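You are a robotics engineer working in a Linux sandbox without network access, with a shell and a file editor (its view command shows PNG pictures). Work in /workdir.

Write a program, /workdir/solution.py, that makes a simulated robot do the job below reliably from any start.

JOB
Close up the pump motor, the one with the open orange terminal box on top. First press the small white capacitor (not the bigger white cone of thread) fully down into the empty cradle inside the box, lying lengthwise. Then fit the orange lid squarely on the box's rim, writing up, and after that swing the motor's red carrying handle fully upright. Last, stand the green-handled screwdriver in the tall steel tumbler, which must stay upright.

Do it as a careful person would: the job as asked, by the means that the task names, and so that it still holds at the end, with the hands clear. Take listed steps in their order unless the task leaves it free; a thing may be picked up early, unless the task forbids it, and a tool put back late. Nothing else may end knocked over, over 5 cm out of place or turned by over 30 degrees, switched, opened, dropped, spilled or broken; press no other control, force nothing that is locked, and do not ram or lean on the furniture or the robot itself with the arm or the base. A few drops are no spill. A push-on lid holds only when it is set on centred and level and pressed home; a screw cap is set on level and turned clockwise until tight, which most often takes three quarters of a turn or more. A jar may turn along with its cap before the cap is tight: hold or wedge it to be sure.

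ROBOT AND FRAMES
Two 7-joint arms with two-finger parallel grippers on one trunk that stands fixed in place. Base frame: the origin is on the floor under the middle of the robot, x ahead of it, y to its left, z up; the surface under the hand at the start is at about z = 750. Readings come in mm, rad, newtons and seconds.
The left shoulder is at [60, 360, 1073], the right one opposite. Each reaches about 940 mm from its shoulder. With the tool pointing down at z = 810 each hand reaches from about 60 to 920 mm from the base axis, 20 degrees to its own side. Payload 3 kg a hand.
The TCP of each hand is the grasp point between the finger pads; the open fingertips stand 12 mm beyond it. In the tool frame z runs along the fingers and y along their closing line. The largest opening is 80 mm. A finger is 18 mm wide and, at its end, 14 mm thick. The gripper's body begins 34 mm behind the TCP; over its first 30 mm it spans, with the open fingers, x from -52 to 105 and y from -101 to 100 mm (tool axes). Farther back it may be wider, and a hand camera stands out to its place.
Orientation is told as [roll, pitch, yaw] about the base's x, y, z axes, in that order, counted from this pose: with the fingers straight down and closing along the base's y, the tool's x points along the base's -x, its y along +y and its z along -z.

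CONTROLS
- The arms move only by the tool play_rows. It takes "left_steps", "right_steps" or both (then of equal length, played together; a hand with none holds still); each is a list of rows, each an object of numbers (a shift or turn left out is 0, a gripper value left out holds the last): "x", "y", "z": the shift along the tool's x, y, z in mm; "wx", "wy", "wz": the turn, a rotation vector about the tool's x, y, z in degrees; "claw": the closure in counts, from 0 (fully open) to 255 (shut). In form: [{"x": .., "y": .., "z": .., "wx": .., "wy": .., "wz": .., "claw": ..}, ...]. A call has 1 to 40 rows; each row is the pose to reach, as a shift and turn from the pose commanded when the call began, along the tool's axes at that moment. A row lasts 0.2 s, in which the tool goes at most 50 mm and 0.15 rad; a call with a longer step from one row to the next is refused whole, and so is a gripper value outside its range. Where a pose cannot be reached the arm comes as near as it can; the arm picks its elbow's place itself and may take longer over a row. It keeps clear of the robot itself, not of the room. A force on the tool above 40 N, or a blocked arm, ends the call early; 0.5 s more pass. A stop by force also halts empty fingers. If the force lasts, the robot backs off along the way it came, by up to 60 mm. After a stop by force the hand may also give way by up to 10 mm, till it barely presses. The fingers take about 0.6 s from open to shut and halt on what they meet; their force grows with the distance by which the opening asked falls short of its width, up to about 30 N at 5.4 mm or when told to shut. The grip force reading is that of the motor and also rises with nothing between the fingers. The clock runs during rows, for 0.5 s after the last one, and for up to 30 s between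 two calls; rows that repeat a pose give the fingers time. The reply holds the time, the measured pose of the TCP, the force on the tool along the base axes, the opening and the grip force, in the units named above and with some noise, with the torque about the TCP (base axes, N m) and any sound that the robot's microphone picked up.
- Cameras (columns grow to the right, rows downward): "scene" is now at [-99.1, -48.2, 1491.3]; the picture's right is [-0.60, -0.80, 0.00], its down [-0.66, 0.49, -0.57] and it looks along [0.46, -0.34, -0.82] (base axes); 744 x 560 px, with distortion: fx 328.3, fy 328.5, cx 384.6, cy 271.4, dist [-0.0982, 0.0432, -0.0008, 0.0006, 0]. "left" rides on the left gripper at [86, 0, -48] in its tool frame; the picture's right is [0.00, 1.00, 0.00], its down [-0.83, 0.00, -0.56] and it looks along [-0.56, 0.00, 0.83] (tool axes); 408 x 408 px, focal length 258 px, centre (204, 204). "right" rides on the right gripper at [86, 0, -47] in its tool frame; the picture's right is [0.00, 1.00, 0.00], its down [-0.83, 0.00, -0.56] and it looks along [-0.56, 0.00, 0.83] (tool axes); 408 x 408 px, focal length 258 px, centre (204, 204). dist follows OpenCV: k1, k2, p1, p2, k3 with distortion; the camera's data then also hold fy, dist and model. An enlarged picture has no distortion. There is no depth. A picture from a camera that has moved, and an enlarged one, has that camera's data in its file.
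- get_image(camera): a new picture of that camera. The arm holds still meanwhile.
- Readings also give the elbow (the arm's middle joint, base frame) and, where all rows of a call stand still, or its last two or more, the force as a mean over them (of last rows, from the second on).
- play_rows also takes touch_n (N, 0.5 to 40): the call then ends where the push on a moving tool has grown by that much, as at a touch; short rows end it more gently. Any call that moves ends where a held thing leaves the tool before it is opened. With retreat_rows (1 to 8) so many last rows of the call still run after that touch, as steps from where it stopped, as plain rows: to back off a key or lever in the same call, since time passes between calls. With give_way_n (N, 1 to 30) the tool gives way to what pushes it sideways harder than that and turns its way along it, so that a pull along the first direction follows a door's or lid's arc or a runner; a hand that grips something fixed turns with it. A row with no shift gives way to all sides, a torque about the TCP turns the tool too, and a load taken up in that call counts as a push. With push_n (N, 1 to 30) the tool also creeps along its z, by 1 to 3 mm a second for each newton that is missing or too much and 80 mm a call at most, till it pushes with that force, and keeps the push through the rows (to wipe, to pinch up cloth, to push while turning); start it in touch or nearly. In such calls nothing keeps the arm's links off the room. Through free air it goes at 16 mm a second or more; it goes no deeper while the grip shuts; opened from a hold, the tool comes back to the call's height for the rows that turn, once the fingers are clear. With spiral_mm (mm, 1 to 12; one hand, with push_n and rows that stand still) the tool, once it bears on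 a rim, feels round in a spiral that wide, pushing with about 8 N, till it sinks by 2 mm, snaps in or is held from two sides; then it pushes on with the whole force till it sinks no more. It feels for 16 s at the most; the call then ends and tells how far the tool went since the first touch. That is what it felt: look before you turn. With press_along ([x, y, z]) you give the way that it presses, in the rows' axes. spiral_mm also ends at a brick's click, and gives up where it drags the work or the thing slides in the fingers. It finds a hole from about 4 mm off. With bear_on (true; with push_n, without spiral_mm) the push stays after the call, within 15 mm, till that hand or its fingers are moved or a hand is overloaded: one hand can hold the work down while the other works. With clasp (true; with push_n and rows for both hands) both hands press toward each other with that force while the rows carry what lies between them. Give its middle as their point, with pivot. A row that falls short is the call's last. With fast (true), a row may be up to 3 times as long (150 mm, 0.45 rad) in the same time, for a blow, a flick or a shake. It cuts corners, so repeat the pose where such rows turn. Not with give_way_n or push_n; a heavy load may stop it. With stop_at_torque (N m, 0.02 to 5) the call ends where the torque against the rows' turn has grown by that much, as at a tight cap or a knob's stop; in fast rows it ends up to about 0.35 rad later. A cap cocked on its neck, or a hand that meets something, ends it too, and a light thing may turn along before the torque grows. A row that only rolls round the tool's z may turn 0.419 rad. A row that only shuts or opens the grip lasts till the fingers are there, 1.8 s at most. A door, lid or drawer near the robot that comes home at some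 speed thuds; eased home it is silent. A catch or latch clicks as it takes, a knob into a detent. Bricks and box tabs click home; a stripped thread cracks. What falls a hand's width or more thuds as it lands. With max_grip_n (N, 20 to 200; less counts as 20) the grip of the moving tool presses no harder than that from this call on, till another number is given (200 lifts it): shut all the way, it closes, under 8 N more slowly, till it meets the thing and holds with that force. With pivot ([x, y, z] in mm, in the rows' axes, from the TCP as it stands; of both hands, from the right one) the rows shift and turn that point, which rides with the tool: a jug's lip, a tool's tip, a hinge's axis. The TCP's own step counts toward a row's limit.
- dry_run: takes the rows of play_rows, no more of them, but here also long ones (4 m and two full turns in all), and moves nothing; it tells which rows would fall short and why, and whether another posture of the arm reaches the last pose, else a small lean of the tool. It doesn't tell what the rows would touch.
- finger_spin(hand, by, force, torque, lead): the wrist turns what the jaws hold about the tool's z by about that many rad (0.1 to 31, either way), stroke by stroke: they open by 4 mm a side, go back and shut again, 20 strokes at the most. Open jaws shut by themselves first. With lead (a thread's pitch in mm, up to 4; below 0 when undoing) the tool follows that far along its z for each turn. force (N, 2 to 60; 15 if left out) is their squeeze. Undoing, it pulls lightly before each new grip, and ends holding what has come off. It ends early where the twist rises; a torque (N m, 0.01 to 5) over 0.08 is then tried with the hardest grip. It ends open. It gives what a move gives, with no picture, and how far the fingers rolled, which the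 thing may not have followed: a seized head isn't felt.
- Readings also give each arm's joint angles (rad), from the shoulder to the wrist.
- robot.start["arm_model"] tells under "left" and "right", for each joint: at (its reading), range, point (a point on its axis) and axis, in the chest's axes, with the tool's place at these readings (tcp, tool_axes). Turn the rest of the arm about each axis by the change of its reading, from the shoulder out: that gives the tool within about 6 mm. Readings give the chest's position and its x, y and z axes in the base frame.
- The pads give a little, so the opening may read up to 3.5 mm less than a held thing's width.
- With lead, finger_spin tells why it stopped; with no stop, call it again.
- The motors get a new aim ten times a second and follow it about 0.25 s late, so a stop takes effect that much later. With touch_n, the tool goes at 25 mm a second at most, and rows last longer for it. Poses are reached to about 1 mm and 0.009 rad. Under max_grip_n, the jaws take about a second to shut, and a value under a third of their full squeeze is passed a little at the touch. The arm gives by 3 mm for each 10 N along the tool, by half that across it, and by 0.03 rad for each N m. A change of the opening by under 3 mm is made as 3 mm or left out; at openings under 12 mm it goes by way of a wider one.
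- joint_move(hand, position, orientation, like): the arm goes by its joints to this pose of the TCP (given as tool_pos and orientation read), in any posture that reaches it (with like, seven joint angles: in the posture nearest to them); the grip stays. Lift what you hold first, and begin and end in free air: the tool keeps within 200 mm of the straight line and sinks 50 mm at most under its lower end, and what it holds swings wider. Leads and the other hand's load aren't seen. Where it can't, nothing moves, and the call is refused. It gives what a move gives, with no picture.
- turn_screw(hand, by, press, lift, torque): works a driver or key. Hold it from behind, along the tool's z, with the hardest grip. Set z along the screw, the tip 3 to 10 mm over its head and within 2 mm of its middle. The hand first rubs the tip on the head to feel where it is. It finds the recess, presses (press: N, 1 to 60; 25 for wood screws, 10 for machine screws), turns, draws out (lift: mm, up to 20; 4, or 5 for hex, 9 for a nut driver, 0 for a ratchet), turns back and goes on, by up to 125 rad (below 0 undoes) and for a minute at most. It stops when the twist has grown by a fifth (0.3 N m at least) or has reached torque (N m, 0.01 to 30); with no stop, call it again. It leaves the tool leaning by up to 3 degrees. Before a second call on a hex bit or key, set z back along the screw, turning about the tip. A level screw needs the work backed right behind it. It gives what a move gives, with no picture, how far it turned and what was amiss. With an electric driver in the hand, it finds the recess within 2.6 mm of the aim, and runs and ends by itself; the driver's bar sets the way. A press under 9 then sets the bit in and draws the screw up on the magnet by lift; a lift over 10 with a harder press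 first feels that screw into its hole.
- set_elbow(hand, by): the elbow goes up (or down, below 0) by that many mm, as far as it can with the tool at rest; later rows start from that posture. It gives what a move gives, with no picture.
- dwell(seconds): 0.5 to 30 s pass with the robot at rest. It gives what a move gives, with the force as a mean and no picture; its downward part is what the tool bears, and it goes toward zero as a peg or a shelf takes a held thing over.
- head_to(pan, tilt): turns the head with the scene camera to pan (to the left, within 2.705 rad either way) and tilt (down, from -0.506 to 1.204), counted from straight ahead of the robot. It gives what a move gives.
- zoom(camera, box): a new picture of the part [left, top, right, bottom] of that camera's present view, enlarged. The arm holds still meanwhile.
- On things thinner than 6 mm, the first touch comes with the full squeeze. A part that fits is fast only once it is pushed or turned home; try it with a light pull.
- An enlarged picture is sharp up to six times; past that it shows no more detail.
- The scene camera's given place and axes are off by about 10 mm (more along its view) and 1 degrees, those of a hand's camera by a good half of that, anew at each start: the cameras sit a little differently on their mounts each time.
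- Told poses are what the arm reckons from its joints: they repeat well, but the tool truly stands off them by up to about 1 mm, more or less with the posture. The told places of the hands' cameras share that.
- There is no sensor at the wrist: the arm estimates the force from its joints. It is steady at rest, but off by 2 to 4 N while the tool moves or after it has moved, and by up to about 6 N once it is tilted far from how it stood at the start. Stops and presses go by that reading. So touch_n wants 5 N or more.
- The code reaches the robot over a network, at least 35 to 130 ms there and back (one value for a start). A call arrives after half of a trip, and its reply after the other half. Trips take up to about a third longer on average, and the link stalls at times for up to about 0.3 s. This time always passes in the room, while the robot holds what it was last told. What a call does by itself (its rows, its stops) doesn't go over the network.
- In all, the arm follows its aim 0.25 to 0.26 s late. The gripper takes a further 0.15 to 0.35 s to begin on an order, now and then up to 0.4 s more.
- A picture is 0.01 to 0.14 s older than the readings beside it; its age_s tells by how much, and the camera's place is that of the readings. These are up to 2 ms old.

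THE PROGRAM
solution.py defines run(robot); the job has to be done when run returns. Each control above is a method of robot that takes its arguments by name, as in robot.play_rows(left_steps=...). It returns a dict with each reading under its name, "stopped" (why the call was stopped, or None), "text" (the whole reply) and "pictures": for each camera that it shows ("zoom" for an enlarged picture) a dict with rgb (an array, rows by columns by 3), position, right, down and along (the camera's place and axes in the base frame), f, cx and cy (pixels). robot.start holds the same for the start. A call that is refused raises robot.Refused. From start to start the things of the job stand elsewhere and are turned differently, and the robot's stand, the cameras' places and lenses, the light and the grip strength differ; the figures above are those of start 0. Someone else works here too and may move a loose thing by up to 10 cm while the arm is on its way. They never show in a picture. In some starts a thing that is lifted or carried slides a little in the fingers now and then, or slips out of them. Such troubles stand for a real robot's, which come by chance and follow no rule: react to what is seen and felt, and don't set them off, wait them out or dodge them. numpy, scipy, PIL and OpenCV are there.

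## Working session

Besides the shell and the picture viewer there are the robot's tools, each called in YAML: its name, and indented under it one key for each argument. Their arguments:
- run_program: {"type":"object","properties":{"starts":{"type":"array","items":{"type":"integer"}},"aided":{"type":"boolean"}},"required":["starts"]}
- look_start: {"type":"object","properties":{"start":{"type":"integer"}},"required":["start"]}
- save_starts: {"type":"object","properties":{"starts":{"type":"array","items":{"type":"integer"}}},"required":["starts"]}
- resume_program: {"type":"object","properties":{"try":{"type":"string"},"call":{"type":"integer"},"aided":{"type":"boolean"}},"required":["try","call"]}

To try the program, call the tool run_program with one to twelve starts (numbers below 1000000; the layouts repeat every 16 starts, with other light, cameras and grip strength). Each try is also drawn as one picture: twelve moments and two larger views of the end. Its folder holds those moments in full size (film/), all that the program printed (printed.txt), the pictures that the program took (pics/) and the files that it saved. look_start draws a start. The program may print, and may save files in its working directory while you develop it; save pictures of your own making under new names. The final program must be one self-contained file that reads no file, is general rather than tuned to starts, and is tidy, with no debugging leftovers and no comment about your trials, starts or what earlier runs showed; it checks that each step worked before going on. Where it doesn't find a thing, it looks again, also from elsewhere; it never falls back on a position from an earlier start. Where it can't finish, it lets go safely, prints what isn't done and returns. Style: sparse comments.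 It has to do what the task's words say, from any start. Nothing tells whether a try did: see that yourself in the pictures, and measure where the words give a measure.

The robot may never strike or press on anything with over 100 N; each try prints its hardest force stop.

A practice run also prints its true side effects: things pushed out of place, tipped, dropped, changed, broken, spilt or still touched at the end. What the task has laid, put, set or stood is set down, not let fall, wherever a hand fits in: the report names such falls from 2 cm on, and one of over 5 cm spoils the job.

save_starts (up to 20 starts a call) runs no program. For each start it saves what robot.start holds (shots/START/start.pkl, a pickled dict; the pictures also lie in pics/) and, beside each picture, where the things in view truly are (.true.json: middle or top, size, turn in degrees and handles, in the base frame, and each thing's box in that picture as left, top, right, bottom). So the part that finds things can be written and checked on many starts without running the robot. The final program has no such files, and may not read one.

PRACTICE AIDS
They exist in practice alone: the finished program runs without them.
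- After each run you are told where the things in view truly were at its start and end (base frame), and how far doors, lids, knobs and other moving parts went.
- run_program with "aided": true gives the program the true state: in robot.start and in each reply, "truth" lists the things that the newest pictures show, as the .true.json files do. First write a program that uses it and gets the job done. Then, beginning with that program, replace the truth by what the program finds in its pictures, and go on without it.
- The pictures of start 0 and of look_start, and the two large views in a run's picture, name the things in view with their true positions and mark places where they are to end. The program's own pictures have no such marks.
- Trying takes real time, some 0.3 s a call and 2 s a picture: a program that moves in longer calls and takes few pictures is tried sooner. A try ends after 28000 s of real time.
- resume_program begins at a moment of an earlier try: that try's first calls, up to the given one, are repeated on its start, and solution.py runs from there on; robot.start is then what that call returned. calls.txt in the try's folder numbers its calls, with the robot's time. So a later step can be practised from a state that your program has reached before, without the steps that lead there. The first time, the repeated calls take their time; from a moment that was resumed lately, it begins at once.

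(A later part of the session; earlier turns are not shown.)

```bash
cd /workdir; cat src/p6_plan.py src/p7_look.py
```

```text
# ---------------------------------------------------------------- choosing grips

def crowding(gap, wanted=14):
    return max(0.0, wanted - gap) ** 2 / 10


def hand_gap(option, cloud, least):
    if min(option['arm'].slack(*pose) for leg in option['legs'] for pose in leg) < 0:
        return -math.inf
    gap = 30
    _, first, *rest = option['legs'][0]
    for pose in [first] + densify(first, rest, 35, 0.2):
        gap = min(gap, clearance(*pose, option['width'], cloud))
        if gap < least:
            break
    return gap


def link_gap(option, tree):
    arm = option['arm']
    plan = arm.plan(option['legs'])
    if plan is None:
        return -math.inf
    return min((np.minimum(tree.query(balls)[0], balls[:, 2] - TABLE - 50) - radii).min()
               for balls, radii in map(arm.chain.links, plan[1]))


def choose(options, cloud, least=3):
    """The cheapest option that is in reach and clear of the cloud, or None.

    An option is a dict with arm, cost, width and legs (lists of poses that the hand passes on straight lines).
    Narrow gaps add to the cost; they are only measured for options that come to the head of the queue.
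    """
    queue = sorted((option['cost'], n, 0, option) for n, option in enumerate(options))
    tree, tries = cKDTree(cloud), collections.Counter()
    while queue:
        cost, n, stage, option = heapq.heappop(queue)
        if stage == 2:
            return option
        stance = option['arm'].side, b''.join(leg[-1][1].round(3).tobytes() for leg in option['legs'])
        if tries[stance] >= 2 or len(tries) >= 150:
            continue
        if stage == 0:
            gap = hand_gap(option, cloud, least)
            if gap >= least:
                heapq.heappush(queue, (cost + crowding(gap), n, 1, option))
        else:
            tries[stance] += 1
            gap = link_gap(option, tree)
            if gap >= 8:
                heapq.heappush(queue, (cost + crowding(gap, 60) / 40, n, 2, option))
    return None


def capacitor_grips(arms, motor, centre, yaw):
    """By its two ends, so that the terminals come to face the contacts."""
    for arm, side, pitch in itertools.product(arms, (90, -90), (0, 12, 25, -12)):
        lean = pitch if abs(pitch) < 20 else 0
        R, placed = tool(yaw + side, pitch), tool(motor.yaw + side, lean)
        p, over = centre + 5 * UP, motor.at(0, -14, 0)
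        yield dict(arm=arm, cost=abs(pitch) / 3 + norm(p - arm.shoulder) / 200, width=80, side=side, pitch=lean,
                   legs=[[(p + 75 * UP, R), (p, R)], [(over + 60 * UP, placed), (over, placed)]])


def lid_grips(arms, motor, centre, yaw):
    """By the raised tab at one end, with the lid pointing away from the camera."""
    for arm, end, way, pitch in itertools.product(arms, (0, 180), (0, 180), (0, 10, -10)):
        R, placed = tool(yaw + end, pitch), tool(motor.yaw + way, pitch)
        p = centre + 20.5 * UP - (48 + abs(pitch) / 8) * heading(yaw + end)
        over = motor.at(0, 0, 19) - 48 * heading(motor.yaw + way)
        yield dict(arm=arm, cost=abs(pitch) + norm(p - arm.shoulder) / 200 + way / 900, width=68, yaw=yaw + end,
                   legs=[[(p + 70 * UP, R), (p, R)], [(over + 60 * UP, placed), (over, placed)]])


def lid_twists(arms, motor, centre, yaw, cloud):
    """Two fingertips on its top turn the lid till the hand has room at one of its ends."""
    away = unit(unit((centre - motor.centre) * [1, 1, 0]) + 0.4 * EX)
    for angle, slide in itertools.product((25, -25, 40, -40, 55, -55, 70, -70), (0, 12, 24)):
        moved = centre + slide * away
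        room = max(clearance(*o['legs'][0][1], 68, cloud) for o in lid_grips(arms[:1], motor, moved, yaw + angle)
                   if o['cost'] < 9)
        sweep = min(np.linalg.norm((cloud - moved)[cloud[:, 2] < TABLE + 45, :2], axis=1), default=99) - 62
        if room < 8:
            continue
        for arm, start in itertools.product(arms, range(0, 360, 15)):
            p, q = centre + (LID_TOP + 12) * UP + 8 * away, moved + (LID_TOP + 12) * UP + 8 * away
            leg = [(p + 50 * UP, tool(start)), (p, tool(start)), (q, tool(start + angle * 0.2)),
                   (q, tool(start + angle * 1.1))]
            cost = abs(angle) / 20 + slide / 8 + crowding(room, 22) + crowding(sweep, 6) + norm(p - arm.shoulder) / 200
            yield dict(arm=arm, cost=cost, width=36, legs=[leg])


def handle_pose(motor, angle, grip):
    """The tool on the handle's bar; it turns less than the handle, which rolls between the pads."""
    tilt = grip['tilt'] - (HANDLE_FOLDED - angle) * grip['follow']
    R = motor.axes @ turn(EX, -tilt) @ tool(grip['side'], grip['pitch'])
    return motor.bar(angle, grip['u']) - 3 * R[:, 2], R


def handle_grips(arms, motor):
    for arm, side, pitch, tilt, u in itertools.product(arms, (0, 180), (0, 15, 30, 45, 55, -15, -30),
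                                                       (48, 52, 58, 66), (26, 31, -28)):
        grip = dict(side=side, pitch=pitch, tilt=tilt, u=u, follow=0.6)
        swing = [handle_pose(motor, angle, grip) for angle in np.linspace(motor.handle, 0, 6)]
        p, R = swing[0]
        yield dict(grip, arm=arm, cost=abs(pitch) / 12 + abs(tilt - 52) / 10 + (u < 0) * 5 + crowding(arm.slack(p, R), 15),
                   width=18, legs=[[(p - 55 * R[:, 2], R)] + swing])


def tumbler_cloud(centre):
    return drum_cloud(TUMBLER_RADIUS, 0, TUMBLER_HEIGHT)[:, ::-1] + [centre[0], centre[1], TABLE]


def standing_poses(arm, tip, along, tumbler):
    """Ways to stand the driver, held with its tip and axis given in the tool frame, leaning on the tumbler's wall."""
    across = unit(np.cross(EY, along))
    own = np.c_[along, across, np.cross(along, across)]
    facing_wrist = unit(UP - along * along[2])
    entry = np.array([tumbler[0], tumbler[1], TABLE + TUMBLER_HEIGHT])
    for azimuth, (lean, toward) in itertools.product(range(0, 360, 20), ((17, 0), (17, 50), (17, -50), (5, 0))):
        level = heading(azimuth) * math.copysign(1, facing_wrist @ across)
        upright = np.c_[-UP, level, np.cross(-UP, level)] @ own.T
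        R = turn(heading(azimuth + toward + 90), lean) @ upright
        foot = entry + (TUMBLER_FLOOR - TUMBLER_HEIGHT) * UP - heading(azimuth + toward) * lean * 0.9
        p = foot - R @ tip
        leg = [(entry + 35 * UP - upright @ tip, upright), (entry - 45 * UP - upright @ tip, upright),
               (p + 8 * UP, R), (p, R), (p - 55 * R[:, 2], R)]
        cramp = max(0, arm.slack(*leg[-1]) - CRAMPED + 50) / 15
        cost = abs(wrap(azimuth - bearing(tumbler - arm.shoulder))) / 40 + abs(toward) / 25 + (17 - lean) + cramp
        yield dict(arm=arm, cost=cost, width=45, legs=[leg])


def driver_grips(arms, centre, yaw):
    """Across the handle near its butt; the shaft is drawn out backward before it is lifted."""
    along = heading(yaw)
    tip = centre + DRIVER_TIP * along
    stances = [(0, -10), (0, 0), (0, -18), (180, 20), (180, 30)]
    for arm, (flip, pitch), roll, back, draw in itertools.product(arms, stances, (0, 4, 8, 12), (14, 6), (65, 30)):
        inward = heading(bearing(arm.shoulder - centre))
        outward = -math.copysign(1, inward @ heading(yaw + flip + 90))
        R = tool(yaw + flip, pitch, roll * outward)
        p = centre - back * along
        p[2] = TABLE + 1 + fingertip_depth(R, 34)
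        p = p + R[:, 1] * [1, 1, 0] * ((centre - p) @ R[:, 1])
        tipped = turn(heading(yaw + 90), 8)
        lifted = tip + 2 * UP + tipped @ (p - tip)
        drawn = lifted - draw * along + inward * draw / 4
        leg = [(p + 70 * UP, R), (p, R), (lifted, tipped @ R), (drawn, tipped @ R),
               (drawn + 110 * UP + 20 * inward - 15 * along, tipped @ R)]
        cost = roll ** 2 / 25 + abs(pitch + 10) / 12 + (14 - back) / 4 + (65 - draw) / 4
        yield dict(arm=arm, cost=cost + crowding(arm.slack(p, R), 8), width=34, legs=[leg])


def driver_rakes(arms, centre, yaw):
    """The outer finger pulls the handle nearer: from behind it or, at full stretch, pressed on its top."""
    along = heading(yaw)
    depths = ((5, 3, 0), (11, 2, 1), (17, 0, 5), (21, None, 9))
    for arm, way, pitch, roll in itertools.product(arms, range(0, 180, 10), range(-25, 26, 5), range(-21, 22, 3)):
        R = tool(way, pitch, roll)
        out = heading(yaw + 90) * math.copysign(1, heading(yaw + 90) @ (centre - arm.shoulder))
        if abs(R[:, 1] @ out) < 0.6 or R[:, 2] @ out < 0 or arm.slack(centre + 25 * UP - 45 * out, R) < 0:
            continue
        outward = R[:, 1] * np.sign(R[:, 1] @ out)
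        for width, (height, margin, penalty) in itertools.product((80, 60, 40), depths):
            finger = lattice([-9, 0, 9], [-7, 0, 7], np.linspace(-12, 12, 9)) @ R.T + (width / 2 + 7) * outward
            corner = finger[np.argmin(finger[:, 2] + 1e-3 * np.abs(finger @ along))]
            lift = height - DRIVER_AXIS - corner[2]
            if lift + DRIVER_AXIS - fingertip_depth(R, width) < 2:
                continue
            beside = finger[finger[:, 2] + lift < GRIP_RADIUS]
            behind = np.sqrt(np.maximum(GRIP_RADIUS ** 2 - (beside[:, 2] + lift) ** 2, 0)) - beside @ out
            across = -1 - corner @ out if margin is None else behind.max() + margin
            for back in (18, 6, -6):
                p = centre + lift * UP + across * out - (back + corner @ along) * along
                if not 2 < arm.slack(p, R) < 45:
                    continue
                cost = penalty + (abs(pitch) + abs(roll) + abs(back)) / 12 + 8 * (1 - outward @ out)
                for flip in (0, 180):
                    Q = R @ turn(UP, flip)
                    yield dict(arm=arm, cost=cost + crowding(arm.slack(p, R), 8), width=width, on_top=margin is None,
                               pull=(width - 26) / 2 * outward - 32 * out, legs=[[(p + 50 * UP - 8 * out, Q), (p, Q)]])


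# ---------------------------------------------------------------- looking

def view_pose(target, distance, yaw, slant=0, aside=15):
    """The camera looks at the target from above, over the tops of the fingers."""
    R = tool(yaw, CAMERA_TILT - aside - slant)
    toward = UP * math.cos(math.radians(slant)) - heading(yaw) * math.sin(math.radians(slant))
    return target + distance * toward - R @ CAMERA_AT, R


def zoom_box(pixels, size):
    low, high = pixels.min(0), pixels.max(0)
    span = size * min(1, max(((high - low) / size).max(), 1 / 6))
    corner = np.clip((low + high - span) / 2, 0, size - span)
    return [int(v) for v in np.r_[corner, corner + span]]


Kind = collections.namedtuple('Kind', 'name spots least see extent paint body share', defaults=[None] * 5)
CAPACITOR = Kind('capacitor', capacitor_spots, 0.3, see_capacitor, (-38, 44, 24, 44), paleness, CAPACITOR_BODY, 0.55)
LID = Kind('lid', lid_spots, 0.12, see_lid, (-66, 66, 54, 42), redness, LID_BODY, 0.35)
DRIVER = Kind('screwdriver', driver_spots, 0.1, see_driver, (-44, 62, 22, 34), greenness, DRIVER_BODY, 0.5)
TUMBLER = Kind('tumbler', tumbler_spots, 0.3, see_tumbler, (-50, 50, 50, 140))
BOX = Kind('terminal box', box_spots, 0.12)


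def clutter_round(pictures, kind, thing, motor):
    cloud = clutter_cloud(pictures, thing.centre)
    q, (back, front, side, top) = (cloud - thing.centre) @ turn(UP, thing.yaw), kind.extent
    own = (q[:, 0] > back) & (q[:, 0] < front) & (np.abs(q[:, 1]) < side) & (cloud[:, 2] < TABLE + top)
    return cloud[~own & ~motor.covers(cloud)]


class Station:
    """The robot at the bench: one arm works while the other stays parked."""

    def __init__(self, robot):
        self.robot, self.state = robot, dict(robot.start)
        self.arms = [Arm(robot, side, self.state) for side in ('left', 'right')]
        self.active, self.motor, self.scene = None, None, None

    def use(self, arm):
        for other in self.arms:
            if other is not arm:
                other.park()
        self.active = arm
        return arm

    def snap(self, arm, target=None, radius=None):
        p, R = arm.pose
        if target is None:
            return Picture(self.robot.get_image(camera=arm.side)['pictures'][arm.side], R, arm.mount)
        q = (target - p) @ R - CAMERA_AT
        data = self.robot.start['pictures'][arm.side]
        scale, size = data['f'] / (q @ CAMERA_ALONG), np.array(np.shape(data['rgb'])[1::-1])
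        middle = size / 2 + scale * np.array([q[1], q @ np.cross(CAMERA_ALONG, EY)])
        box = zoom_box(middle + np.array([[-1], [1]]) * radius * scale, size)
        return Picture(self.robot.zoom(camera=arm.side, box=box)['pictures']['zoom'], R, arm.mount)

    def try_over(self, target, distance, arm=None, yaw=None, slant=0, sidestep=0):
        """Bring a hand camera over the target, with room for a step to each side. Gives the arm, or None."""
        arms = [arm] if arm else [a for a in self.arms if a.load]
        arms = arms or sorted(self.arms, key=lambda a: norm(a.shoulder - target) - 120 * (a is self.active))
        for extra, arm in itertools.product((0, 15, 30), arms):
            first = arm.yaw if yaw is None else yaw
            for change in sorted(range(-160, 181, 20), key=abs):
                p, R = view_pose(target, distance, first + change, slant + extra)
                p[2] = max(p[2], CRUISE - 15 + max(0, -(arm.carried @ R[2]).min()))
                leg = [(q, R) for q in [p] + self.sidesteps(arm, p, sidestep)]
                if 10 < arm.slack(p, R) < CRAMPED and arm.plan([leg]):
                    self.use(arm).travel(p, R)
                    return arm
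        return None

    def go_over(self, *args, **options):
        arm = self.try_over(*args, **options)
        if arm is None:
            raise Failed('no camera can be brought there')
        return arm

    @staticmethod
    def sidesteps(arm, p, length):
        return [p + length * heading(bearing(arm.shoulder - p) + side) for side in (45, -45)]

    def scene_views(self):
        self.use(next((arm for arm in self.arms if arm.load), None))
        if self.scene is None:
            self.state.update(self.robot.head_to(pan=0.0, tilt=0.8))
            self.scene = Picture(self.robot.get_image(camera='scene')['pictures']['scene'])
        for y in (0, -440, 440):
            pixels = self.scene.project(lattice([300, 1020], [y - 300, y + 300], [TABLE, TABLE + 120]))
            box = zoom_box(pixels, np.array(self.scene.rgb.shape[1::-1]))
            yield Picture(self.robot.zoom(camera='scene', box=box)['pictures']['zoom']), np.array([650, y, TABLE]), 370

    def hand_views(self):
        for x, y in ((480, -420), (780, -380), (780, -40), (480, 0), (480, 400), (780, 340)):
            centre = np.array([x, y, TABLE])
            arm = self.try_over(centre, 480)
            if arm:
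                yield self.snap(arm, centre, 270), centre, 240

    def guesses(self, kind, hint):
        """Places worth a close look: the hint, then what the scene camera shows, then what a sweep shows."""
        if hint is not None:
            yield hint
        for views in (self.scene_views, self.hand_views):
            spots = [(score - self.remoteness(thing.centre), thing.centre) for view in views()
                     for score, thing in kind.spots(*view) if score > kind.least and not self.hidden(view[0], thing)]
            tried = []
            for score, centre in sorted(spots, key=lambda spot: -spot[0]):
                if score > 0 and len(tried) < 7 and all(norm(centre - other) > 70 for other in tried):
                    tried.append(centre)
                    yield centre

    def remoteness(self, point):
        return max(0, min(norm((point - arm.shoulder)[:2]) for arm in self.arms) - 760) / 400

    def hidden(self, picture, thing):
        behind = picture.on_plane(picture.project(thing.centre[None]), RIM - 15)
        return self.motor is not None and self.motor.covers(behind, 0)[0]

    def find(self, kind, hint=None):
        """Where the thing is, and a cloud of all else round it."""
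        for guess in self.guesses(kind, hint):
            for _ in range(3):
                arm = self.try_over(guess * [1, 1, 0] + TABLE * UP, 370, sidestep=45)
                thing = arm and kind.see(self.snap(arm, guess, 150), guess, 140)
                if thing is None or norm((thing.centre - guess)[:2]) < 45:
                    break
                guess = thing.centre
            if thing is None:
                continue
            pictures = [self.snap(arm)]
            for p in self.sidesteps(arm, arm.aim[0], 45):
                arm.move(p)
                pictures.append(self.snap(arm))
            if kind is TUMBLER and not all(see_tumbler(picture, thing.centre, 43) for picture in pictures):
                continue
            return thing, clutter_round(pictures, kind, thing, self.motor)
        raise Failed(f'the {kind.name} is not to be seen')

    def survey(self):
        """Find the box, and measure the hand cameras' mounts against it."""
        for guess in self.guesses(BOX, None):
            arm = self.try_over(guess, 300)
            pattern = arm and see_box(self.snap(arm, guess, 130), guess, 125)
            if pattern:
                break
        else:
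            raise Failed('the terminal box is not to be seen')
        middle, yaw, _ = pattern
        views = []
        for arm in sorted(self.arms, key=lambda a: a is not self.active):
            views += itertools.islice(self.box_views(arm, middle, yaw), 3)
        mounts, middle, yaw, misses = calibrate(views, middle, yaw)
        if misses.max() > 8:
            mounts, middle, yaw, _ = calibrate([v for v, miss in zip(views, misses) if miss < misses.max()], middle, yaw)
        for arm, mount in zip(self.arms, mounts):
            arm.mount = mount
        self.motor = Motor(middle, yaw)

    def box_views(self, arm, middle, yaw):
        way = -np.sign(arm.shoulder[1])
        stations = ((0, 200, 28), (85, 280, 25), (170, 200, 0), (120, 240, 12), (40, 320, 0), (0, 260, 10))
        for change, distance, slant in stations:
            self.go_over(middle, distance, arm, bearing(middle - arm.shoulder) + way * change, slant)
            picture = self.snap(arm, middle, 95)
            pattern = hole_pattern(picture, middle, 85, 0.1)
            if pattern:
                yield self.arms.index(arm), picture, facing(pattern, yaw)[2]

    def sight_holes(self, arm, z):
        """Middle and heading of the four holes, of the box or of the lid on it, or None."""
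        motor = self.motor
        for change, distance, slant in ((0, 200, 0), (30, 260, 15), (-30, 330, 0)):
            self.go_over(motor.centre, distance, arm, arm.yaw + change, slant)
            picture = self.snap(arm, motor.centre, distance * 0.5)
            pattern = hole_pattern(picture, [*motor.centre[:2], z], distance * 0.45, 0.04)
            if pattern:
                return Thing(*facing(pattern, motor.yaw)[:2])
        return None

    def sight_box(self, arm):
        box = self.sight_holes(arm, self.motor.centre[2])
        if box is None:
            raise Failed('the terminal box is not to be seen')
        self.motor.place(*box)
```

```bash
cd /workdir; cat src/p8_job.py; cat dev/hooks.py dev/trace.py
```

```text
# ---------------------------------------------------------------- the job

CRADLE_V, CAPACITOR_SEATED = -14.3, -16.0


def slid(point, by):
    return turn(EY, by[2]) @ point + [by[0], 0, by[1]]


class Job(Station):
    def __init__(self, robot):
        super().__init__(robot)
        self.last_seen, self.taken_at = {}, None

    def locate(self, kind):
        thing, clutter = self.find(kind, self.last_seen.get(kind.name))
        self.last_seen[kind.name] = thing.centre
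        return thing, np.vstack([clutter, self.motor.cloud()])

    def approach(self, option):
        arm = self.use(option['arm'])
        arm.travel(*option['legs'][0][0], width=option['width'])
        return arm

    def recheck(self, arm, kind, thing):
        """The small correction from a last look before the hand goes down."""
        picture = self.snap(arm)
        seen, share = fit_lying(picture, kind.paint(picture.rgb), kind.body, thing)
        print(f'recheck {share:.2f} {(seen.centre - thing.centre).round(1)} {seen.yaw - thing.yaw:.1f}')
        if share < kind.share or norm(seen.centre - thing.centre) > 6 or abs(seen.yaw - thing.yaw) > 5:
            raise Failed(f'the {kind.name} is no longer where it was')
        return seen.centre - thing.centre

    def descend(self, arm, p, R=None, short=1.5):
        if arm.feel(p, R, step=5) and norm(arm.pose[0] - p) > short:
            raise Failed('something is in the way of the hand')

    def grip(self, arm, low, high, carried=None):
        arm.set_width(0)
        if not low < arm.opening < high:
            raise Failed(f'the grip closed to {arm.opening:.0f} mm')
        arm.load = arm.opening
        if carried is not None:
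            arm.carried, self.taken_at = carried, arm.aim

    def touch(self, arm, p):
        """Set the fingertips lightly on a top that they should meet with the TCP at p; gives how much higher it is."""
        arm.move(p + 24 * UP, step=15)
        if not arm.feel(p - 5 * UP):
            raise Failed('the fingers met nothing')
        self.press(arm, 8, 3)
        return arm.pose[0][2] - p[2]

    def press(self, arm, force, rows=7):
        arm.play([arm.aim] * rows, push_n=force)

    def slide(self, arm, kind, origin, axes, bias=0):
        """How far a held thing has slid (x, z) and turned (about y) between the pads."""
        picture, (p, R) = self.snap(arm), arm.pose

        def place(x):
            return p + R @ slid(origin, x), R @ turn(EY, x[2]) @ axes

        x, share = fit_outline(picture, kind.paint(picture.rgb), kind.body, place, np.zeros(3),
                               (10, 6, 3.5, 2), (0.1, 10, 0.1, 1))
        print(f'in hand {x.round(1)} share {share:.2f}')
        return (x - bias) * (share > 0.3)

    def drag(self, arm, by, degrees=0.0, force=8):
        p, R = arm.aim
        arm.play([(p, R), (p + by, turn(UP, degrees) @ R)], step=2, angle=0.05, push_n=force)

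    def attempt(self, step, tries):
        for _ in range(tries):
            try:
                step()
                return True
            except (Failed, self.robot.Refused) as trouble:
                print(f'{step.__name__}: {trouble}')
            try:
                self.withdraw()
            except (Failed, self.robot.Refused) as trouble:
                print(f'withdrawing: {trouble}')
        return False

    def withdraw(self):
        """Put back what the hand holds, let go and get clear."""
        arm = self.active
        if arm is None:
            return
        if arm.load and self.taken_at:
            p, R = self.taken_at
            try:
                arm.travel(p + 110 * UP + 20 * heading(bearing(arm.shoulder - p)), R)
                arm.feel(p + 50 * UP, touch=10, step=5) or arm.feel(p - 2 * UP, touch=10, step=5)
            except Dropped:
                pass
        if arm.opening < 74:
            arm.set_width(arm.opening + (10 if arm.opening < 60 else 5))
        self.taken_at = None
        p, R = arm.aim
        if p[2] < CRUISE - 20:
            arm.feel(p - 45 * R[:, 2], touch=15, step=5)
        if not arm.plan([[arm.aim]]):
            arm.park()

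    # ------------------------------------------------------------ capacitor

    def fit_capacitor(self):
        arm = self.active
        capacitor = self.capacitor_in_box(arm) if CAPACITOR.name in self.last_seen else None
        if capacitor is None:
            arm, side, pitch = self.take_capacitor()
            self.lay_capacitor(arm, side, pitch)
        self.seat_capacitor(arm)

    def capacitor_in_box(self, arm):
        centre = self.motor.at(0, CRADLE_V, CAPACITOR_SEATED)
        arm = self.go_over(centre, 215, arm)
        return see_capacitor(self.snap(arm, centre, 80), centre, 45, centre[2])

    def take_capacitor(self):
        thing, cloud = self.locate(CAPACITOR)
        middle = thing.centre + CAPACITOR_BLADES / 2 * heading(thing.yaw)
        option = choose(capacitor_grips(self.arms, self.motor, middle, thing.yaw), cloud)
        if option is None:
            raise Failed('no room to grip the capacitor')
        arm = self.approach(option)
        p, R = option['legs'][0][1]
        p = p + self.recheck(arm, CAPACITOR, thing)
        arm.move(p + 35 * UP)
        self.descend(arm, p)
        self.grip(arm, 56, 68, lattice([-16, 16], [0], [21]))
        arm.shift(40 * UP, step=8)
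        return arm, option['side'], option['pitch']

    def lay_capacitor(self, arm, side, pitch):
        motor = self.motor
        arm.travel(motor.at(0, 0, CRUISE - RIM + 40), tool(motor.yaw + side, pitch))
        self.sight_box(arm)
        R, p = tool(motor.yaw + side, pitch), motor.at(-0.5, CRADLE_V, 0.5)
        arm.travel(p + 40 * UP, R)
        body = R.T @ (-5 * UP - CAPACITOR_BLADES / 2 * motor.u)
        off = R @ (slid(body, self.slide(arm, CAPACITOR, body, R.T @ motor.axes)) - body)
        p = p - np.clip(off @ motor.v, -8, 2.5) * motor.v
        arm.move(p + 22 * UP)
        self.descend(arm, p, short=3)
        arm.set_width(arm.opening + 4)
        self.taken_at = None
        arm.feel(p + 30 * UP, touch=12, step=5)

    def seat_capacitor(self, arm):
        motor = self.motor
        cradle, pressed = motor.at(0, CRADLE_V, CAPACITOR_SEATED), False
        for _ in range(5):
            thing = self.capacitor_in_box(arm)
            if thing is None:
                raise Failed('the capacitor is not in the box')
            u, v, _ = (thing.centre - cradle) @ motor.axes
            askew = wrap(thing.yaw - motor.yaw, 180)
            print(f'capacitor u {u:.1f} v {v:.1f} askew {askew:.1f}')
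            if pressed and abs(v) < 3 and abs(askew) < 6:
                return
            top = thing.centre + (CAPACITOR_RADIUS + 12) * UP
            self.level_hand(arm, top, [motor.yaw + 90, motor.yaw - 90], 0)
            if self.touch(arm, top) > 1.8 or abs(v) > 3 or abs(askew) > 6:
                # Blades that lie on the contacts come free when it is eased away from them.
                self.drag(arm, -max(u + 5, 2) * motor.u - v * motor.v, -askew)
            self.press(arm, 28)
            print(f'height {arm.pose[0][2] - top[2]:.1f}')
            pressed = arm.pose[0][2] - top[2] < 1.8
            arm.shift(45 * UP, step=15)
        raise Failed('the capacitor is not down in its cradle')

    def level_hand(self, arm, p, yaws, width):
        """Bring the hand over p with its fingers straight down."""
        for yaw in sorted(yaws, key=lambda yaw: abs(wrap(yaw - arm.yaw))):
            if arm.plan([[(p + 50 * UP, tool(yaw)), (p, tool(yaw))]]):
                arm.travel(p + 50 * UP, tool(yaw), width=width)
                return
        raise Failed('out of reach')

    # ------------------------------------------------------------ lid

    def fit_lid(self):
        arm = self.active
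        if not self.motor.lid_on:
            arm, option = self.take_lid()
            self.lay_lid(arm, option['legs'][1][1][1])
        self.seat_lid(arm)

    def take_lid(self):
        for _ in range(4):
            thing, cloud = self.locate(LID)
            option = choose(lid_grips(self.arms, self.motor, *thing), cloud, 8)
            if option:
                break
            self.twist_lid(thing, cloud)
        else:
            raise Failed('no room to grip the lid')
        arm = self.approach(option)
        p, R = option['legs'][0][1]
        p, outward = p + self.recheck(arm, LID, thing), -3 * heading(option['yaw'])
        arm.move(p + outward + 30 * UP)
        self.descend(arm, p + outward)
        arm.move(p, step=3)
        self.grip(arm, 50, 59, lattice([-104, 8], [-43, 43], [21]))
        self.snap(arm)
        arm.shift(40 * UP, step=5)
        return arm, option

    def twist_lid(self, thing, cloud):
        option = choose(lid_twists(self.arms, self.motor, *thing, cloud), cloud)
        if option is None:
            raise Failed('no room to grip the lid')
        arm = self.approach(option)
        _, (p, R), *rest = option['legs'][0]
        self.recheck(arm, LID, thing)
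        arm.move(p + 15 * UP)
        if not arm.feel(p - 4 * UP) or arm.pose[0][2] > p[2] + 5:
            raise Failed('the fingers missed the lid')
        sink = (arm.aim[0][2] - p[2]) * UP
        arm.play([arm.aim] * 2 + [(q + sink, Q) for q, Q in rest], step=3, angle=0.07, push_n=10)
        arm.shift(40 * UP, step=15)

    def lay_lid(self, arm, R):
        motor = self.motor
        arm.travel(motor.at(0, 0, CRUISE - RIM + 40), R)
        self.sight_box(arm)
        R = turn(UP, wrap(motor.yaw - swing_twist(R)[1], 180)) @ R
        p = motor.at(0, 0, 20.5 - LID_LIP) - 51 * heading(swing_twist(R)[1])
        arm.travel(p + 30 * UP, R)
        self.snap(arm)
        if arm.feel(p - 1.5 * UP, touch=5) and arm.pose[0][2] > p[2] + 16:
            raise Failed('something is in the way of the lid')
        arm.set_width(66)
        motor.lid_on, self.taken_at = True, None
        arm.move(arm.aim[0] + 40 * UP - 4 * heading(swing_twist(R)[1]), step=10)

    def seat_lid(self, arm):
        motor = self.motor
        foot, pressed = motor.at(0, 0, -LID_LIP), False
        for _ in range(5):
            lid = self.sight_holes(arm, foot[2] + LID_FLANGE)
            if lid is None:
                raise Failed('the lid is not to be seen on the box')
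            off, askew = (lid.centre - foot) * [1, 1, 0], wrap(lid.yaw - motor.yaw, 180)
            print(f'lid off {(off @ motor.axes).round(1)} askew {askew:.1f}')
            if pressed and np.abs(off @ motor.axes).max() < 2.2 and abs(askew) < 2:
                return
            top = foot + off + (LID_TOP + 12) * UP
            self.level_hand(arm, top, motor.yaw + np.array([90, -90, 0, 180]), 40)
            before = self.touch(arm, top)
            # Rubbed to and fro, it drops in; if its lip has not caught, it stays off centre.
            p, R = arm.aim
            rubs = [(0, 0, 0), (3.5, 0, 2), (-3.5, 0, -2), (0, 0, 0), (0, 3.5, 0), (0, -3.5, 0), (0, 0, 0), (5, 0, 0)]
            arm.play([(p - off + u * motor.u + v * motor.v, turn(UP, twist - askew) @ R) for u, v, twist in rubs],
                     step=2, angle=0.03, push_n=8)
            pressed = arm.pose[0][2] - top[2] < 1.5
            print(f'lid height {before:.1f} {arm.pose[0][2] - top[2]:.1f}')
            if pressed:
                arm.shift(2 * UP)
                self.press(arm, 22)
            arm.shift(40 * UP, step=15)
        raise Failed('the lid does not sit squarely')

    # ------------------------------------------------------------ handle

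    def sight_handle(self):
        motor = self.motor
        for distance, slant in ((270, 12), (300, 30)):
            pictures = []
            for v in (65, 0):
                along_bar = motor.yaw + (0 if abs(wrap(self.active.yaw - motor.yaw)) < 90 else 180)
                arm = self.go_over(motor.at(0, v), distance, self.active, along_bar, slant)
                pictures.append(self.snap(arm, motor.at(0, 25), 120))
            angle = handle_angle(pictures, motor)
            print('handle angle', angle)
            if angle is not None:
                motor.handle = max(angle, 0) if angle < HANDLE_FOLDED - 11 else HANDLE_FOLDED
                return
        raise Failed('the handle is not to be seen')

    def raise_handle(self):
        for _ in range(3):
            self.sight_handle()
            if self.motor.handle < 3.5:
                return
            self.swing_handle()
        raise Failed('the handle does not stay upright')

    def swing_handle(self):
        motor = self.motor
        option = choose(handle_grips(self.arms, motor), motor.cloud(False), 6)
        if option is None:
            raise Failed('no room to grip the handle')
        arm = self.approach(dict(option, width=27))
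        p, R = handle_pose(motor, motor.handle, option)
        arm.move(p - 22 * R[:, 2])
        self.descend(arm, p, short=4)
        self.grip(arm, 9, 24)
        if not arm.play([handle_pose(motor, a, option) for a in np.arange(motor.handle, 7, -4)], step=6, touch_n=18):
            arm.play([handle_pose(motor, a, option) for a in np.arange(min(motor.handle, 7), -4, -1)], touch_n=9)
        arm.set_width(30)
        motor.handle = 0
        arm.shift(-50 * arm.aim[1][:, 2], step=12)

    # ------------------------------------------------------------ screwdriver

    def driver_grip(self, motor):
        """A grip on the screwdriver with the motor in that state; where there is none, rake it nearer first."""
        for _ in range(5):
            thing, cloud = self.locate(DRIVER)
            option = choose(driver_grips(self.arms, *thing), np.vstack([cloud, motor.cloud()]))
            if option:
                return thing, option
            self.rake_driver(thing, cloud)
        raise Failed('no room to grip the screwdriver')

    def rake_driver(self, thing, cloud):
        option = choose(driver_rakes(self.arms, *thing), cloud, 0)
        if option is None:
            raise Failed('the screwdriver is out of reach')
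        arm = self.approach(option)
        p, R = option['legs'][0][1]
        p = p + self.recheck(arm, DRIVER, thing)
        arm.move(p + 18 * UP)
        arm.feel(p - 4 * option['on_top'] * UP)
        print('rake', p, arm.pose[0], option['on_top'])
        if option['on_top']:
            self.press(arm, 6, 3)
        p = arm.aim[0]
        for part in np.arange(1, 7) / 6:
            arm.move(p + part * option['pull'], step=3, width=option['width'] + part * (26 - option['width']))
        arm.set_width(32)
        arm.shift(30 * UP, step=5)

    def ready_driver(self):
        """The closed motor would be in the way of a long reach, so that is done first."""
        closed = Motor(self.motor.centre, self.motor.yaw)
        closed.lid_on, closed.handle = True, 0
        self.driver_grip(closed)

    def stand_driver(self):
        if self.driver_stands():
            return
        self.locate(TUMBLER)
        self.lower_driver(*self.take_driver())
        if not self.driver_stands():
            raise Failed('the screwdriver is not standing in the tumbler')

    def driver_stands(self):
        if TUMBLER.name not in self.last_seen:
            return False
        centre = self.last_seen[TUMBLER.name]
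        pictures = [self.snap(self.go_over(centre, 280, self.active, slant=slant), centre, 130) for slant in (0, 22)]
        tumbler = see_tumbler(pictures[0], centre, 120, 0.65)
        return tumbler is not None and stands_in(pictures, tumbler)

    def take_driver(self):
        thing, option = self.driver_grip(self.motor)
        arm = self.approach(option)
        shift = self.recheck(arm, DRIVER, thing)
        _, (p, R), *away = option['legs'][0]
        arm.move(p + shift + 30 * UP)
        self.descend(arm, p + shift, short=6.5)
        origin, axes = R.T @ (thing.centre + shift - arm.aim[0]) * [1, 0, 1], R.T @ turn(UP, thing.yaw)
        self.grip(arm, 16, 27, np.array([origin + DRIVER_TIP * axes[:, 0]]))
        bias = self.slide(arm, DRIVER, origin, axes)
        if arm.play([(q + shift, Q) for q, Q in away], step=5, touch_n=12):
            raise Failed('the screwdriver is caught')
        self.taken_at = p + shift + away[1][0] - away[0][0], R
        return arm, origin, axes, bias

    def lower_driver(self, arm, origin, axes, bias):
        tumbler, cloud = self.locate(TUMBLER)
        cloud = np.vstack([cloud, tumbler_cloud(tumbler.centre)])
        for _ in range(4):
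            tip = origin + DRIVER_TIP * axes[:, 0]
            stand = choose(standing_poses(arm, tip, axes[:, 0], tumbler.centre), cloud)
            if stand is None:
                raise Failed('no room at the tumbler')
            self.use(arm).travel(*stand['legs'][0][0])
            by = self.slide(arm, DRIVER, origin, axes, bias)
            origin, axes = slid(origin, by), turn(EY, by[2]) @ axes
            arm.carried = np.array([origin + DRIVER_TIP * axes[:, 0]])
            if norm(arm.carried[0] - tip) < 12:
                break
        else:
            raise Failed('the screwdriver keeps sliding in the fingers')
        over, entered, leaning, (floor, R), _ = [(p + R @ (tip - arm.carried[0]), R) for p, R in stand['legs'][0]]
        touched = arm.play([over, entered, leaning, (floor - 14 * UP, R)], step=5, touch_n=6)
        print('stand', touched, arm.pose[0] - floor)
        if not touched or norm(arm.pose[0] - floor) > 16:
            arm.play([entered] * int(arm.aim[0][2] < entered[0][2]) + [over], step=10)
            raise Failed("the tip did not meet the tumbler's floor")
        arm.set_width(45)
        self.taken_at = None
        arm.shift(-55 * arm.aim[1][:, 2], step=12)


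def run(robot):
    job = Job(robot)
    steps = [('finding the motor', job.survey, 2), ('', job.ready_driver, 2), ('the capacitor', job.fit_capacitor, 6),
             ('the lid', job.fit_lid, 6), ('the handle', job.raise_handle, 4), ('the screwdriver', job.stand_driver, 6)]
    for n, (name, step, tries) in enumerate(steps):
        if not job.attempt(step, tries) and name:
            print('Not done:', ', '.join(name for name, _, _ in steps[n:] if name))
            break
    job.attempt(lambda: job.use(None), 2)

import pickle,time
def T(r,name):
    for t in r.get('truth') or []:
        if t['name']==name: return t

def dump(name,data,R=None,truth=None,**kw):
    pickle.dump(dict(data=data,R=R,truth=truth,**kw),open(name+'.pkl','wb')); cv2.imwrite(name+'.png',np.asarray(data['rgb'])[:,:,::-1])

# ---- development tracing
_NAMES={'new capacitor':'cap','terminal box lid':'lid','green screwdriver':'sd','steel tumbler':'tum','terminal box rim':'box'}
_log=open('trace.txt','w'); _G={}; _jl=open('joints.txt','w'); _n=[0]; _J=[None]
def L(*a):
    print(*a,file=_log); _log.flush()
def _f(v): return np.round(np.asarray(v,float),1).tolist()
class Proxy:
    def __init__(s,r): s._r=r; s.start=r.start; s.Refused=r.Refused; s.n=0
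    def __getattr__(s,name):
        f=getattr(s._r,name)
        def g(**k):
            r=f(**k); s.n+=1; s.last=r; job=_J[0]; ch=[]
            for t in r.get('truth') or []:
                if t['name'] in('carrying handle','motor fan'): key,v=t['name'].split()[1],[t['now']]
                elif t['name'] in _NAMES: key,v=_NAMES[t['name']],list(t.get('centre') or t['top'])+[t.get('yaw',0),t.get('tilt',0)]
                else: continue
                if key in _G and np.abs(np.array(v)-_G[key]).max()>1.5:
                    a=job and job.active
                    if a and a.load and len(v)>1 and name=='play_rows':
                        p=np.array(r[a.side+'_tool_pos']); R=Rotation.from_euler('xyz',r[a.side+'_orientation']).as_matrix()@DOWN
                        ch.append(f'{key} {v} inhand {_f((np.array(v[:3])-p)@R)}')
                    else: ch.append(f'{key} {v}')
                _G[key]=np.array(v,float)
            snd=[w for w in ('click','thud','crack','clatter','snap') if w in r.get('text','').lower()]
            if name=='play_rows':
                side='left' if 'left_steps' in k else 'right'
                _print(s.n,side,*r[side+'_joint angles'],*r[side+'_tool_pos'],*r[side+'_orientation'],file=_jl)
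                L(s.n,'%.0fs'%r['time'],side[0],len(k[side+'_steps']),{a:b for a,b in k.items() if 'steps' not in a} or '',_f(r[side+'_tool_pos']),'F',_f(r[side+'_force']),'o',r[side+'_opening'],(r['stopped'] or '')[:60],*snd,*ch)
            elif ch or snd: L(s.n,name,*snd,*ch)
            return r
        return g
_P=Picture.__init__
def _pinit(self,data,tool_axes=None,mount=None):
    _P(self,data,tool_axes,mount); j=_J[0]; import sys as _s
    fr=_s._getframe(1); who=fr.f_code.co_name
    if who=='snap': who=fr.f_back.f_code.co_name
    nm=f'p{j.robot.n:03d}_{who}'; a=j.active; m=j.motor
    pickle.dump(dict(data=data,R=tool_axes,mount=mount,truth=j.robot.last.get('truth'),pose=a and a.pose[0],motor=m and (m.centre,m.yaw)),open(nm+'.pkl','wb'))
Picture.__init__=_pinit
def _wrap(cls,name,show=None):
    f=getattr(cls,name)
    def g(self,*a,**k):
        L('>',name,*[x.name for x in a if isinstance(x,Kind)]); t0=time.process_time(); r=f(self,*a,**k)
        if show: L('<',name,show(self,r),'cpu %.1f'%(time.process_time()-t0))
        return r
    g.__name__=name; setattr(cls,name,g)
_wrap(Job,'find',lambda s,r:(_f(r[0].centre),round(float(r[0].yaw),1),len(r[1])))
_wrap(Job,'survey',lambda s,r:(_f(s.motor.centre),round(s.motor.yaw,1),[_f(a.mount) for a in s.arms]))
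_wrap(Job,'sight_box',lambda s,r:(_f(s.motor.centre),round(s.motor.yaw,1)))
for _k in [k for k in dir(Job) if k.split('_')[0] in('take','lay','seat','twist','raise','rake','stand','withdraw','ready','swing','lower')]: _wrap(Job,_k)
_choose=choose
def choose(options,cloud,least=3):
    t0=time.process_time(); o=_choose(options,cloud,least)
    if o is None: L('choose None','cpu %.1f'%(time.process_time()-t0))
    else:
        p,R=o['legs'][0][1]; L('choose',o['arm'].side,'cost %.1f gap %.0f links %.0f slack %.0f yaw %.0f'%(o['cost'],hand_gap(o,cloud,-99),link_gap(o,cKDTree(cloud)),o['arm'].slack(p,R),swing_twist(R)[1]),np.round(R[:,2],2),_f(p),'cpu %.1f'%(time.process_time()-t0))
    return o
_I=Job.__init__
def _jinit(self,robot): _J[0]=self; _I(self,robot)
Job.__init__=_jinit
_run=run
_print=print
def print(*a,**k):
    if 'file' in k or not str(a[0]).startswith(('recheck','in hand','capacitor u','height','lid off','lid height','handle angle','rake','stand ','calls')) and a[0]!='stand': _print(*a,**k)
    if 'file' not in k: L('#',*a)
def run(robot):
    p=Proxy(robot); _run(p); print('calls',p.n,'time %.0f'%p.last['time']); _jl.close()
```

```bash
cd /workdir; cat dev/lib.py dev/v.py dev/tr.sh dev/ed.py dev/t8.py; ls dev
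```

```text
import sys,glob,os
for f in sorted(glob.glob('/workdir/src/p*.py')): exec(compile(open(f).read(),f,'exec'))
exec(open('/workdir/dev/hooks.py').read())
def ld(f,mount=None):
    d=pickle.load(open(f if f.endswith('.pkl') else f+'.pkl','rb')); p=Picture(d['data'],d['R'],mount); p.meta=d; return p
def show(ims,cols,name='/workdir/pics/v.png'):
    H=max(i.shape[0] for i in ims); W=max(i.shape[1] for i in ims)
    M=np.zeros((H*((len(ims)+cols-1)//cols),W*cols,3),np.uint8)
    for k,i in enumerate(ims):
        i=np.clip(i,0,255).astype(np.uint8)
        if i.ndim==2: i=np.dstack([i]*3)
        M[k//cols*H:k//cols*H+i.shape[0],k%cols*W:k%cols*W+i.shape[1]]=i
    cv2.imwrite(name,M[:,:,::-1])
np.set_printoptions(suppress=True,precision=2,linewidth=200)
def lp(f):
    d=pickle.load(open(f,'rb')); p=Picture(d['data'],d['R'],d['mount']); p.meta=d; return p
def pics(D,who=''): return [lp(f) for f in sorted(glob.glob(f'/workdir/runs/{D}/p[0-9]*{who}*.pkl'))]
def pic(D,n): return lp(glob.glob(f'/workdir/runs/{D}*/p{n:03d}_*.pkl')[0])
def cloud_view(p,cloud,c,half=220):
    pl=Plan([c[0],c[1],TABLE],half,1.0); im=p.sample(pl.points).copy(); top={}
    for q in cloud[np.argsort(cloud[:,2])]:
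        j,i=np.round(q[:2]-pl.centre[:2]).astype(int)+pl.count; h=min(1,(q[2]-TABLE)/150); cv2.circle(im,(int(j),int(i)),1,(255*h,255*(1-h),255*(1-h)*0.3+200*h*(q[2]>TABLE+120)),-1)
    return im[::-1]
def outline(p,pts,im=None,col=(0,255,0),s=1):
    im=cv2.resize(p.rgb,None,fx=s,fy=s) if im is None else im
    px=(p.project(pts)+0.5)*s-0.5; cv2.polylines(im,[np.round(cv2.convexHull(px.astype(np.float32))).astype(int)],True,col); return im
def true_axes(t): return turn(UP,t['yaw'])@turn(EY,t.get('tilt',0))
class Fake:
    def __init__(s,n): s.start=pickle.load(open(f'/workdir/shots/{n}/start.pkl','rb'))
def parked(n=0):
    r=Fake(n); st=dict(r.start); arms=[Arm(r,h,st) for h in('left','right')]
    for a in arms:
        pl=a.plan([[(np.array([330,640*np.sign(a.shoulder[1]),1137.]),tool(0))]]); st[a.side+'_joint angles']=pl[1][-1]; a.aim=pl[0][-1]
    return arms
def refind(D,kind,k=0):
    """the k-th find of that kind in a run: thing, cloud, motor"""
    import re
    L=open(glob.glob(f'/workdir/runs/{D}*/trace.txt')[0]).read().split('\n'); idx=[i for i,l in enumerate(L) if l=='> find '+kind.name][k]
    j=next(i for i in range(idx,len(L)) if L[i].startswith('< find')); n=int(next(L[i] for i in range(j,0,-1) if L[i][:1].isdigit() and ' [' in L[i] and ' F ' in L[i]).split()[0])
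    v=[float(x) for x in re.findall(r'-?\d+\.\d+',L[j])]; thing=Thing(np.array(v[:3]),v[3]); ps=[pic(D,n+d) for d in(-3,-1,1)]; mo=Motor(*ps[0].meta['motor'])
    return thing,clutter_round(ps,kind,thing,mo),mo,ps
def why(options,cloud,least,top=8):
    out=[]; c=collections.Counter()
    for o in options:
        a=o['arm']; sl=min(a.slack(*p) for l in o['legs'] for p in l)
        if sl<0: c['slack']+=1; continue
        _,f,*rest=o['legs'][0]; g=min(clearance(*p,o['width'],cloud) for p in [f]+densify(f,rest,35,0.2)); out.append((o['cost']+crowding(g)+100*(g<least),g,sl,o))
    out.sort(key=lambda x:x[0]); print(dict(c),len(out),sum(x[1]>=least for x in out))
    for cst,g,sl,o in out[:top]:
        a=o['arm']; pl=a.plan(o['legs']); s='noIK'; p,R=o['legs'][0][1]
        if pl: b,rr=a.chain.links(pl[1][-1]); s=(round((b[:,2]-rr).min()),min(round(np.linalg.norm(cloud-x,axis=1).min()-y) for x,y in zip(b,rr)))
        print(f'{a.side[0]} c{cst:.1f} gap{g:.0f} slack{sl:.0f} yaw{swing_twist(R)[1]:.0f}',R[:,2].round(2),p.round(),s,{k:v for k,v in o.items() if k in('side','pitch','tilt','u','on_top')})
exec(open('/workdir/dev/lib.py').read())
ims=[]
for a in sys.argv[3:]:
    D,ns=a.split(':')
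    for n in ns.split(','):
        p=pic(D,int(n)); s=int(sys.argv[2]); im=cv2.resize(p.rgb,(s,s*p.rgb.shape[0]//p.rgb.shape[1]),interpolation=cv2.INTER_AREA); cv2.putText(im,n,(3,14),0,0.5,(255,255,0)); ims.append(im)
show(ims,int(sys.argv[1]))
#!/bin/sh
# tr.sh run from to
awk -v a="$2" -v b="${3:-zzzz}" 'index($0,a){f=1} f&&index($0,b){exit} f' /workdir/runs/$1*/trace.txt | grep -v -E "^[0-9]+ [0-9]+s [lr] [0-9]+  .* o [0-9.]+ $" | sed -E 's/stopped in row ([0-9]+) \((left|right) hand\): (the force on the tool cha[a-z]* ?)?/STOP\1 /; s/\.0([],])/\1/g; s/, /,/g' | cut -c1-190
import glob
def rep(a,b,n=1):
    hits=[f for f in sorted(glob.glob('/workdir/src/p*.py')) if a in open(f).read()]
    assert len(hits)==1 and (n==0 or open(hits[0]).read().count(a)==n),(hits,a[:70])
    s=open(hits[0]).read(); open(hits[0],'w').write(s.replace(a,b))
def func(name,new):
    """replace a def (top level or method) by name"""
    import re
    hits=[]
    for f in sorted(glob.glob('/workdir/src/p*.py')):
        s=open(f).read()
        for m in re.finditer(r'^( *)def '+name+r'\(',s,re.M):
            if len(m.group(1))<=4: hits.append((f,s,m))
    assert len(hits)==1,(name,len(hits))
    f,s,m=hits[0]; ind=len(m.group(1)); lines=s[m.start():].split('\n'); k=1
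    while k<len(lines) and (not lines[k].strip() or len(lines[k])-len(lines[k].lstrip())>ind): k+=1
    while not lines[k-1].strip(): k-=1
    open(f,'w').write(s[:m.start()]+'\n'.join(([new.strip('\n')] if new else [])+lines[k+(0 if new else 1):]))
exec(open('/workdir/dev/lib.py').read())
def fit(p,paint,body,origin,axes,prior,reaches=(10,6,3.5,2),x0=np.zeros(3)):
    P,R=p.meta['pose'],p.meta['R']
    def held(x): return turn(EY,x[2])@origin+[x[0],0,x[1]], turn(EY,x[2])@axes
    def place(x): return P+R@held(x)[0],R@held(x)[1]
    x,share=fit_outline(p,paint(p.rgb),body,place,x0,reaches,prior)
    return x,share,place(x)
for f in sorted(glob.glob('/workdir/runs/*/*in_hand*.pkl')):
    p=lp(f); P,R=p.meta['pose'],p.meta['R']; mo=Motor(*p.meta['motor']); n=int(f.split('/p')[-1][:3])
    if n<120:
        t=T(p.meta,'new capacitor'); body=R.T@(-5*UP-3*mo.u); true=R.T@(np.array(t['centre'])-3*mo.u-P)-body
        print(f[14:30],'cap true',true.round(1))
        for prior in((0.1,3,0.1,1),(0.1,10,0.1,1),(0.1,0.1,0.1,1e3),(0.1,1,0.1,30),(0.1,10,0.1,10)):
            x,s,_=fit(p,paleness,CAPACITOR_BODY,body,R.T@mo.axes,prior); print('   ',prior,x.round(1),round(s,2))
    else:
        t=T(p.meta,'green screwdriver'); h=np.array(t['handles'][0]); c=np.array(t['centre']); a=unit(c-h)
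        o=R.T@(h-P); al=R.T@a; print(f[14:30],'sd true',o.round(1),al.round(2),'tip',(o+136*al).round(1))
        ax=np.c_[al,EY,np.cross(al,EY)]
        for d,ang in(((0,0,0),0),((5,0,0),8),((-5,0,2),-8),((8,0,-2),-15),((0,0,0),15)):
            for prior in((0.1,10,0.1,1),(0.1,1,0.1,10),(0.1,0.1,0.1,1e3)):
                x,s,(q,Q)=fit(p,greenness,DRIVER_BODY,turn(EY,ang)@(o*[1,0,1])+d,turn(EY,ang)@ax,prior); print('   ',d,ang,prior,'tip err',(R.T@(q+136*Q[:,0]-h-136*a)).round(1),round(s,2))
base.py
base2.py
cal0.py
e.py
ed.py
geo.py
hooks.py
kin.py
lib.py
mk.sh
mont.py
t.py
t1.py
t2.py
t3.py
t4.py
t5.py
t6.py
t7.py
t8.py
tr.sh
trace.py
v.py
x1.py
x2.py
x3.py
```

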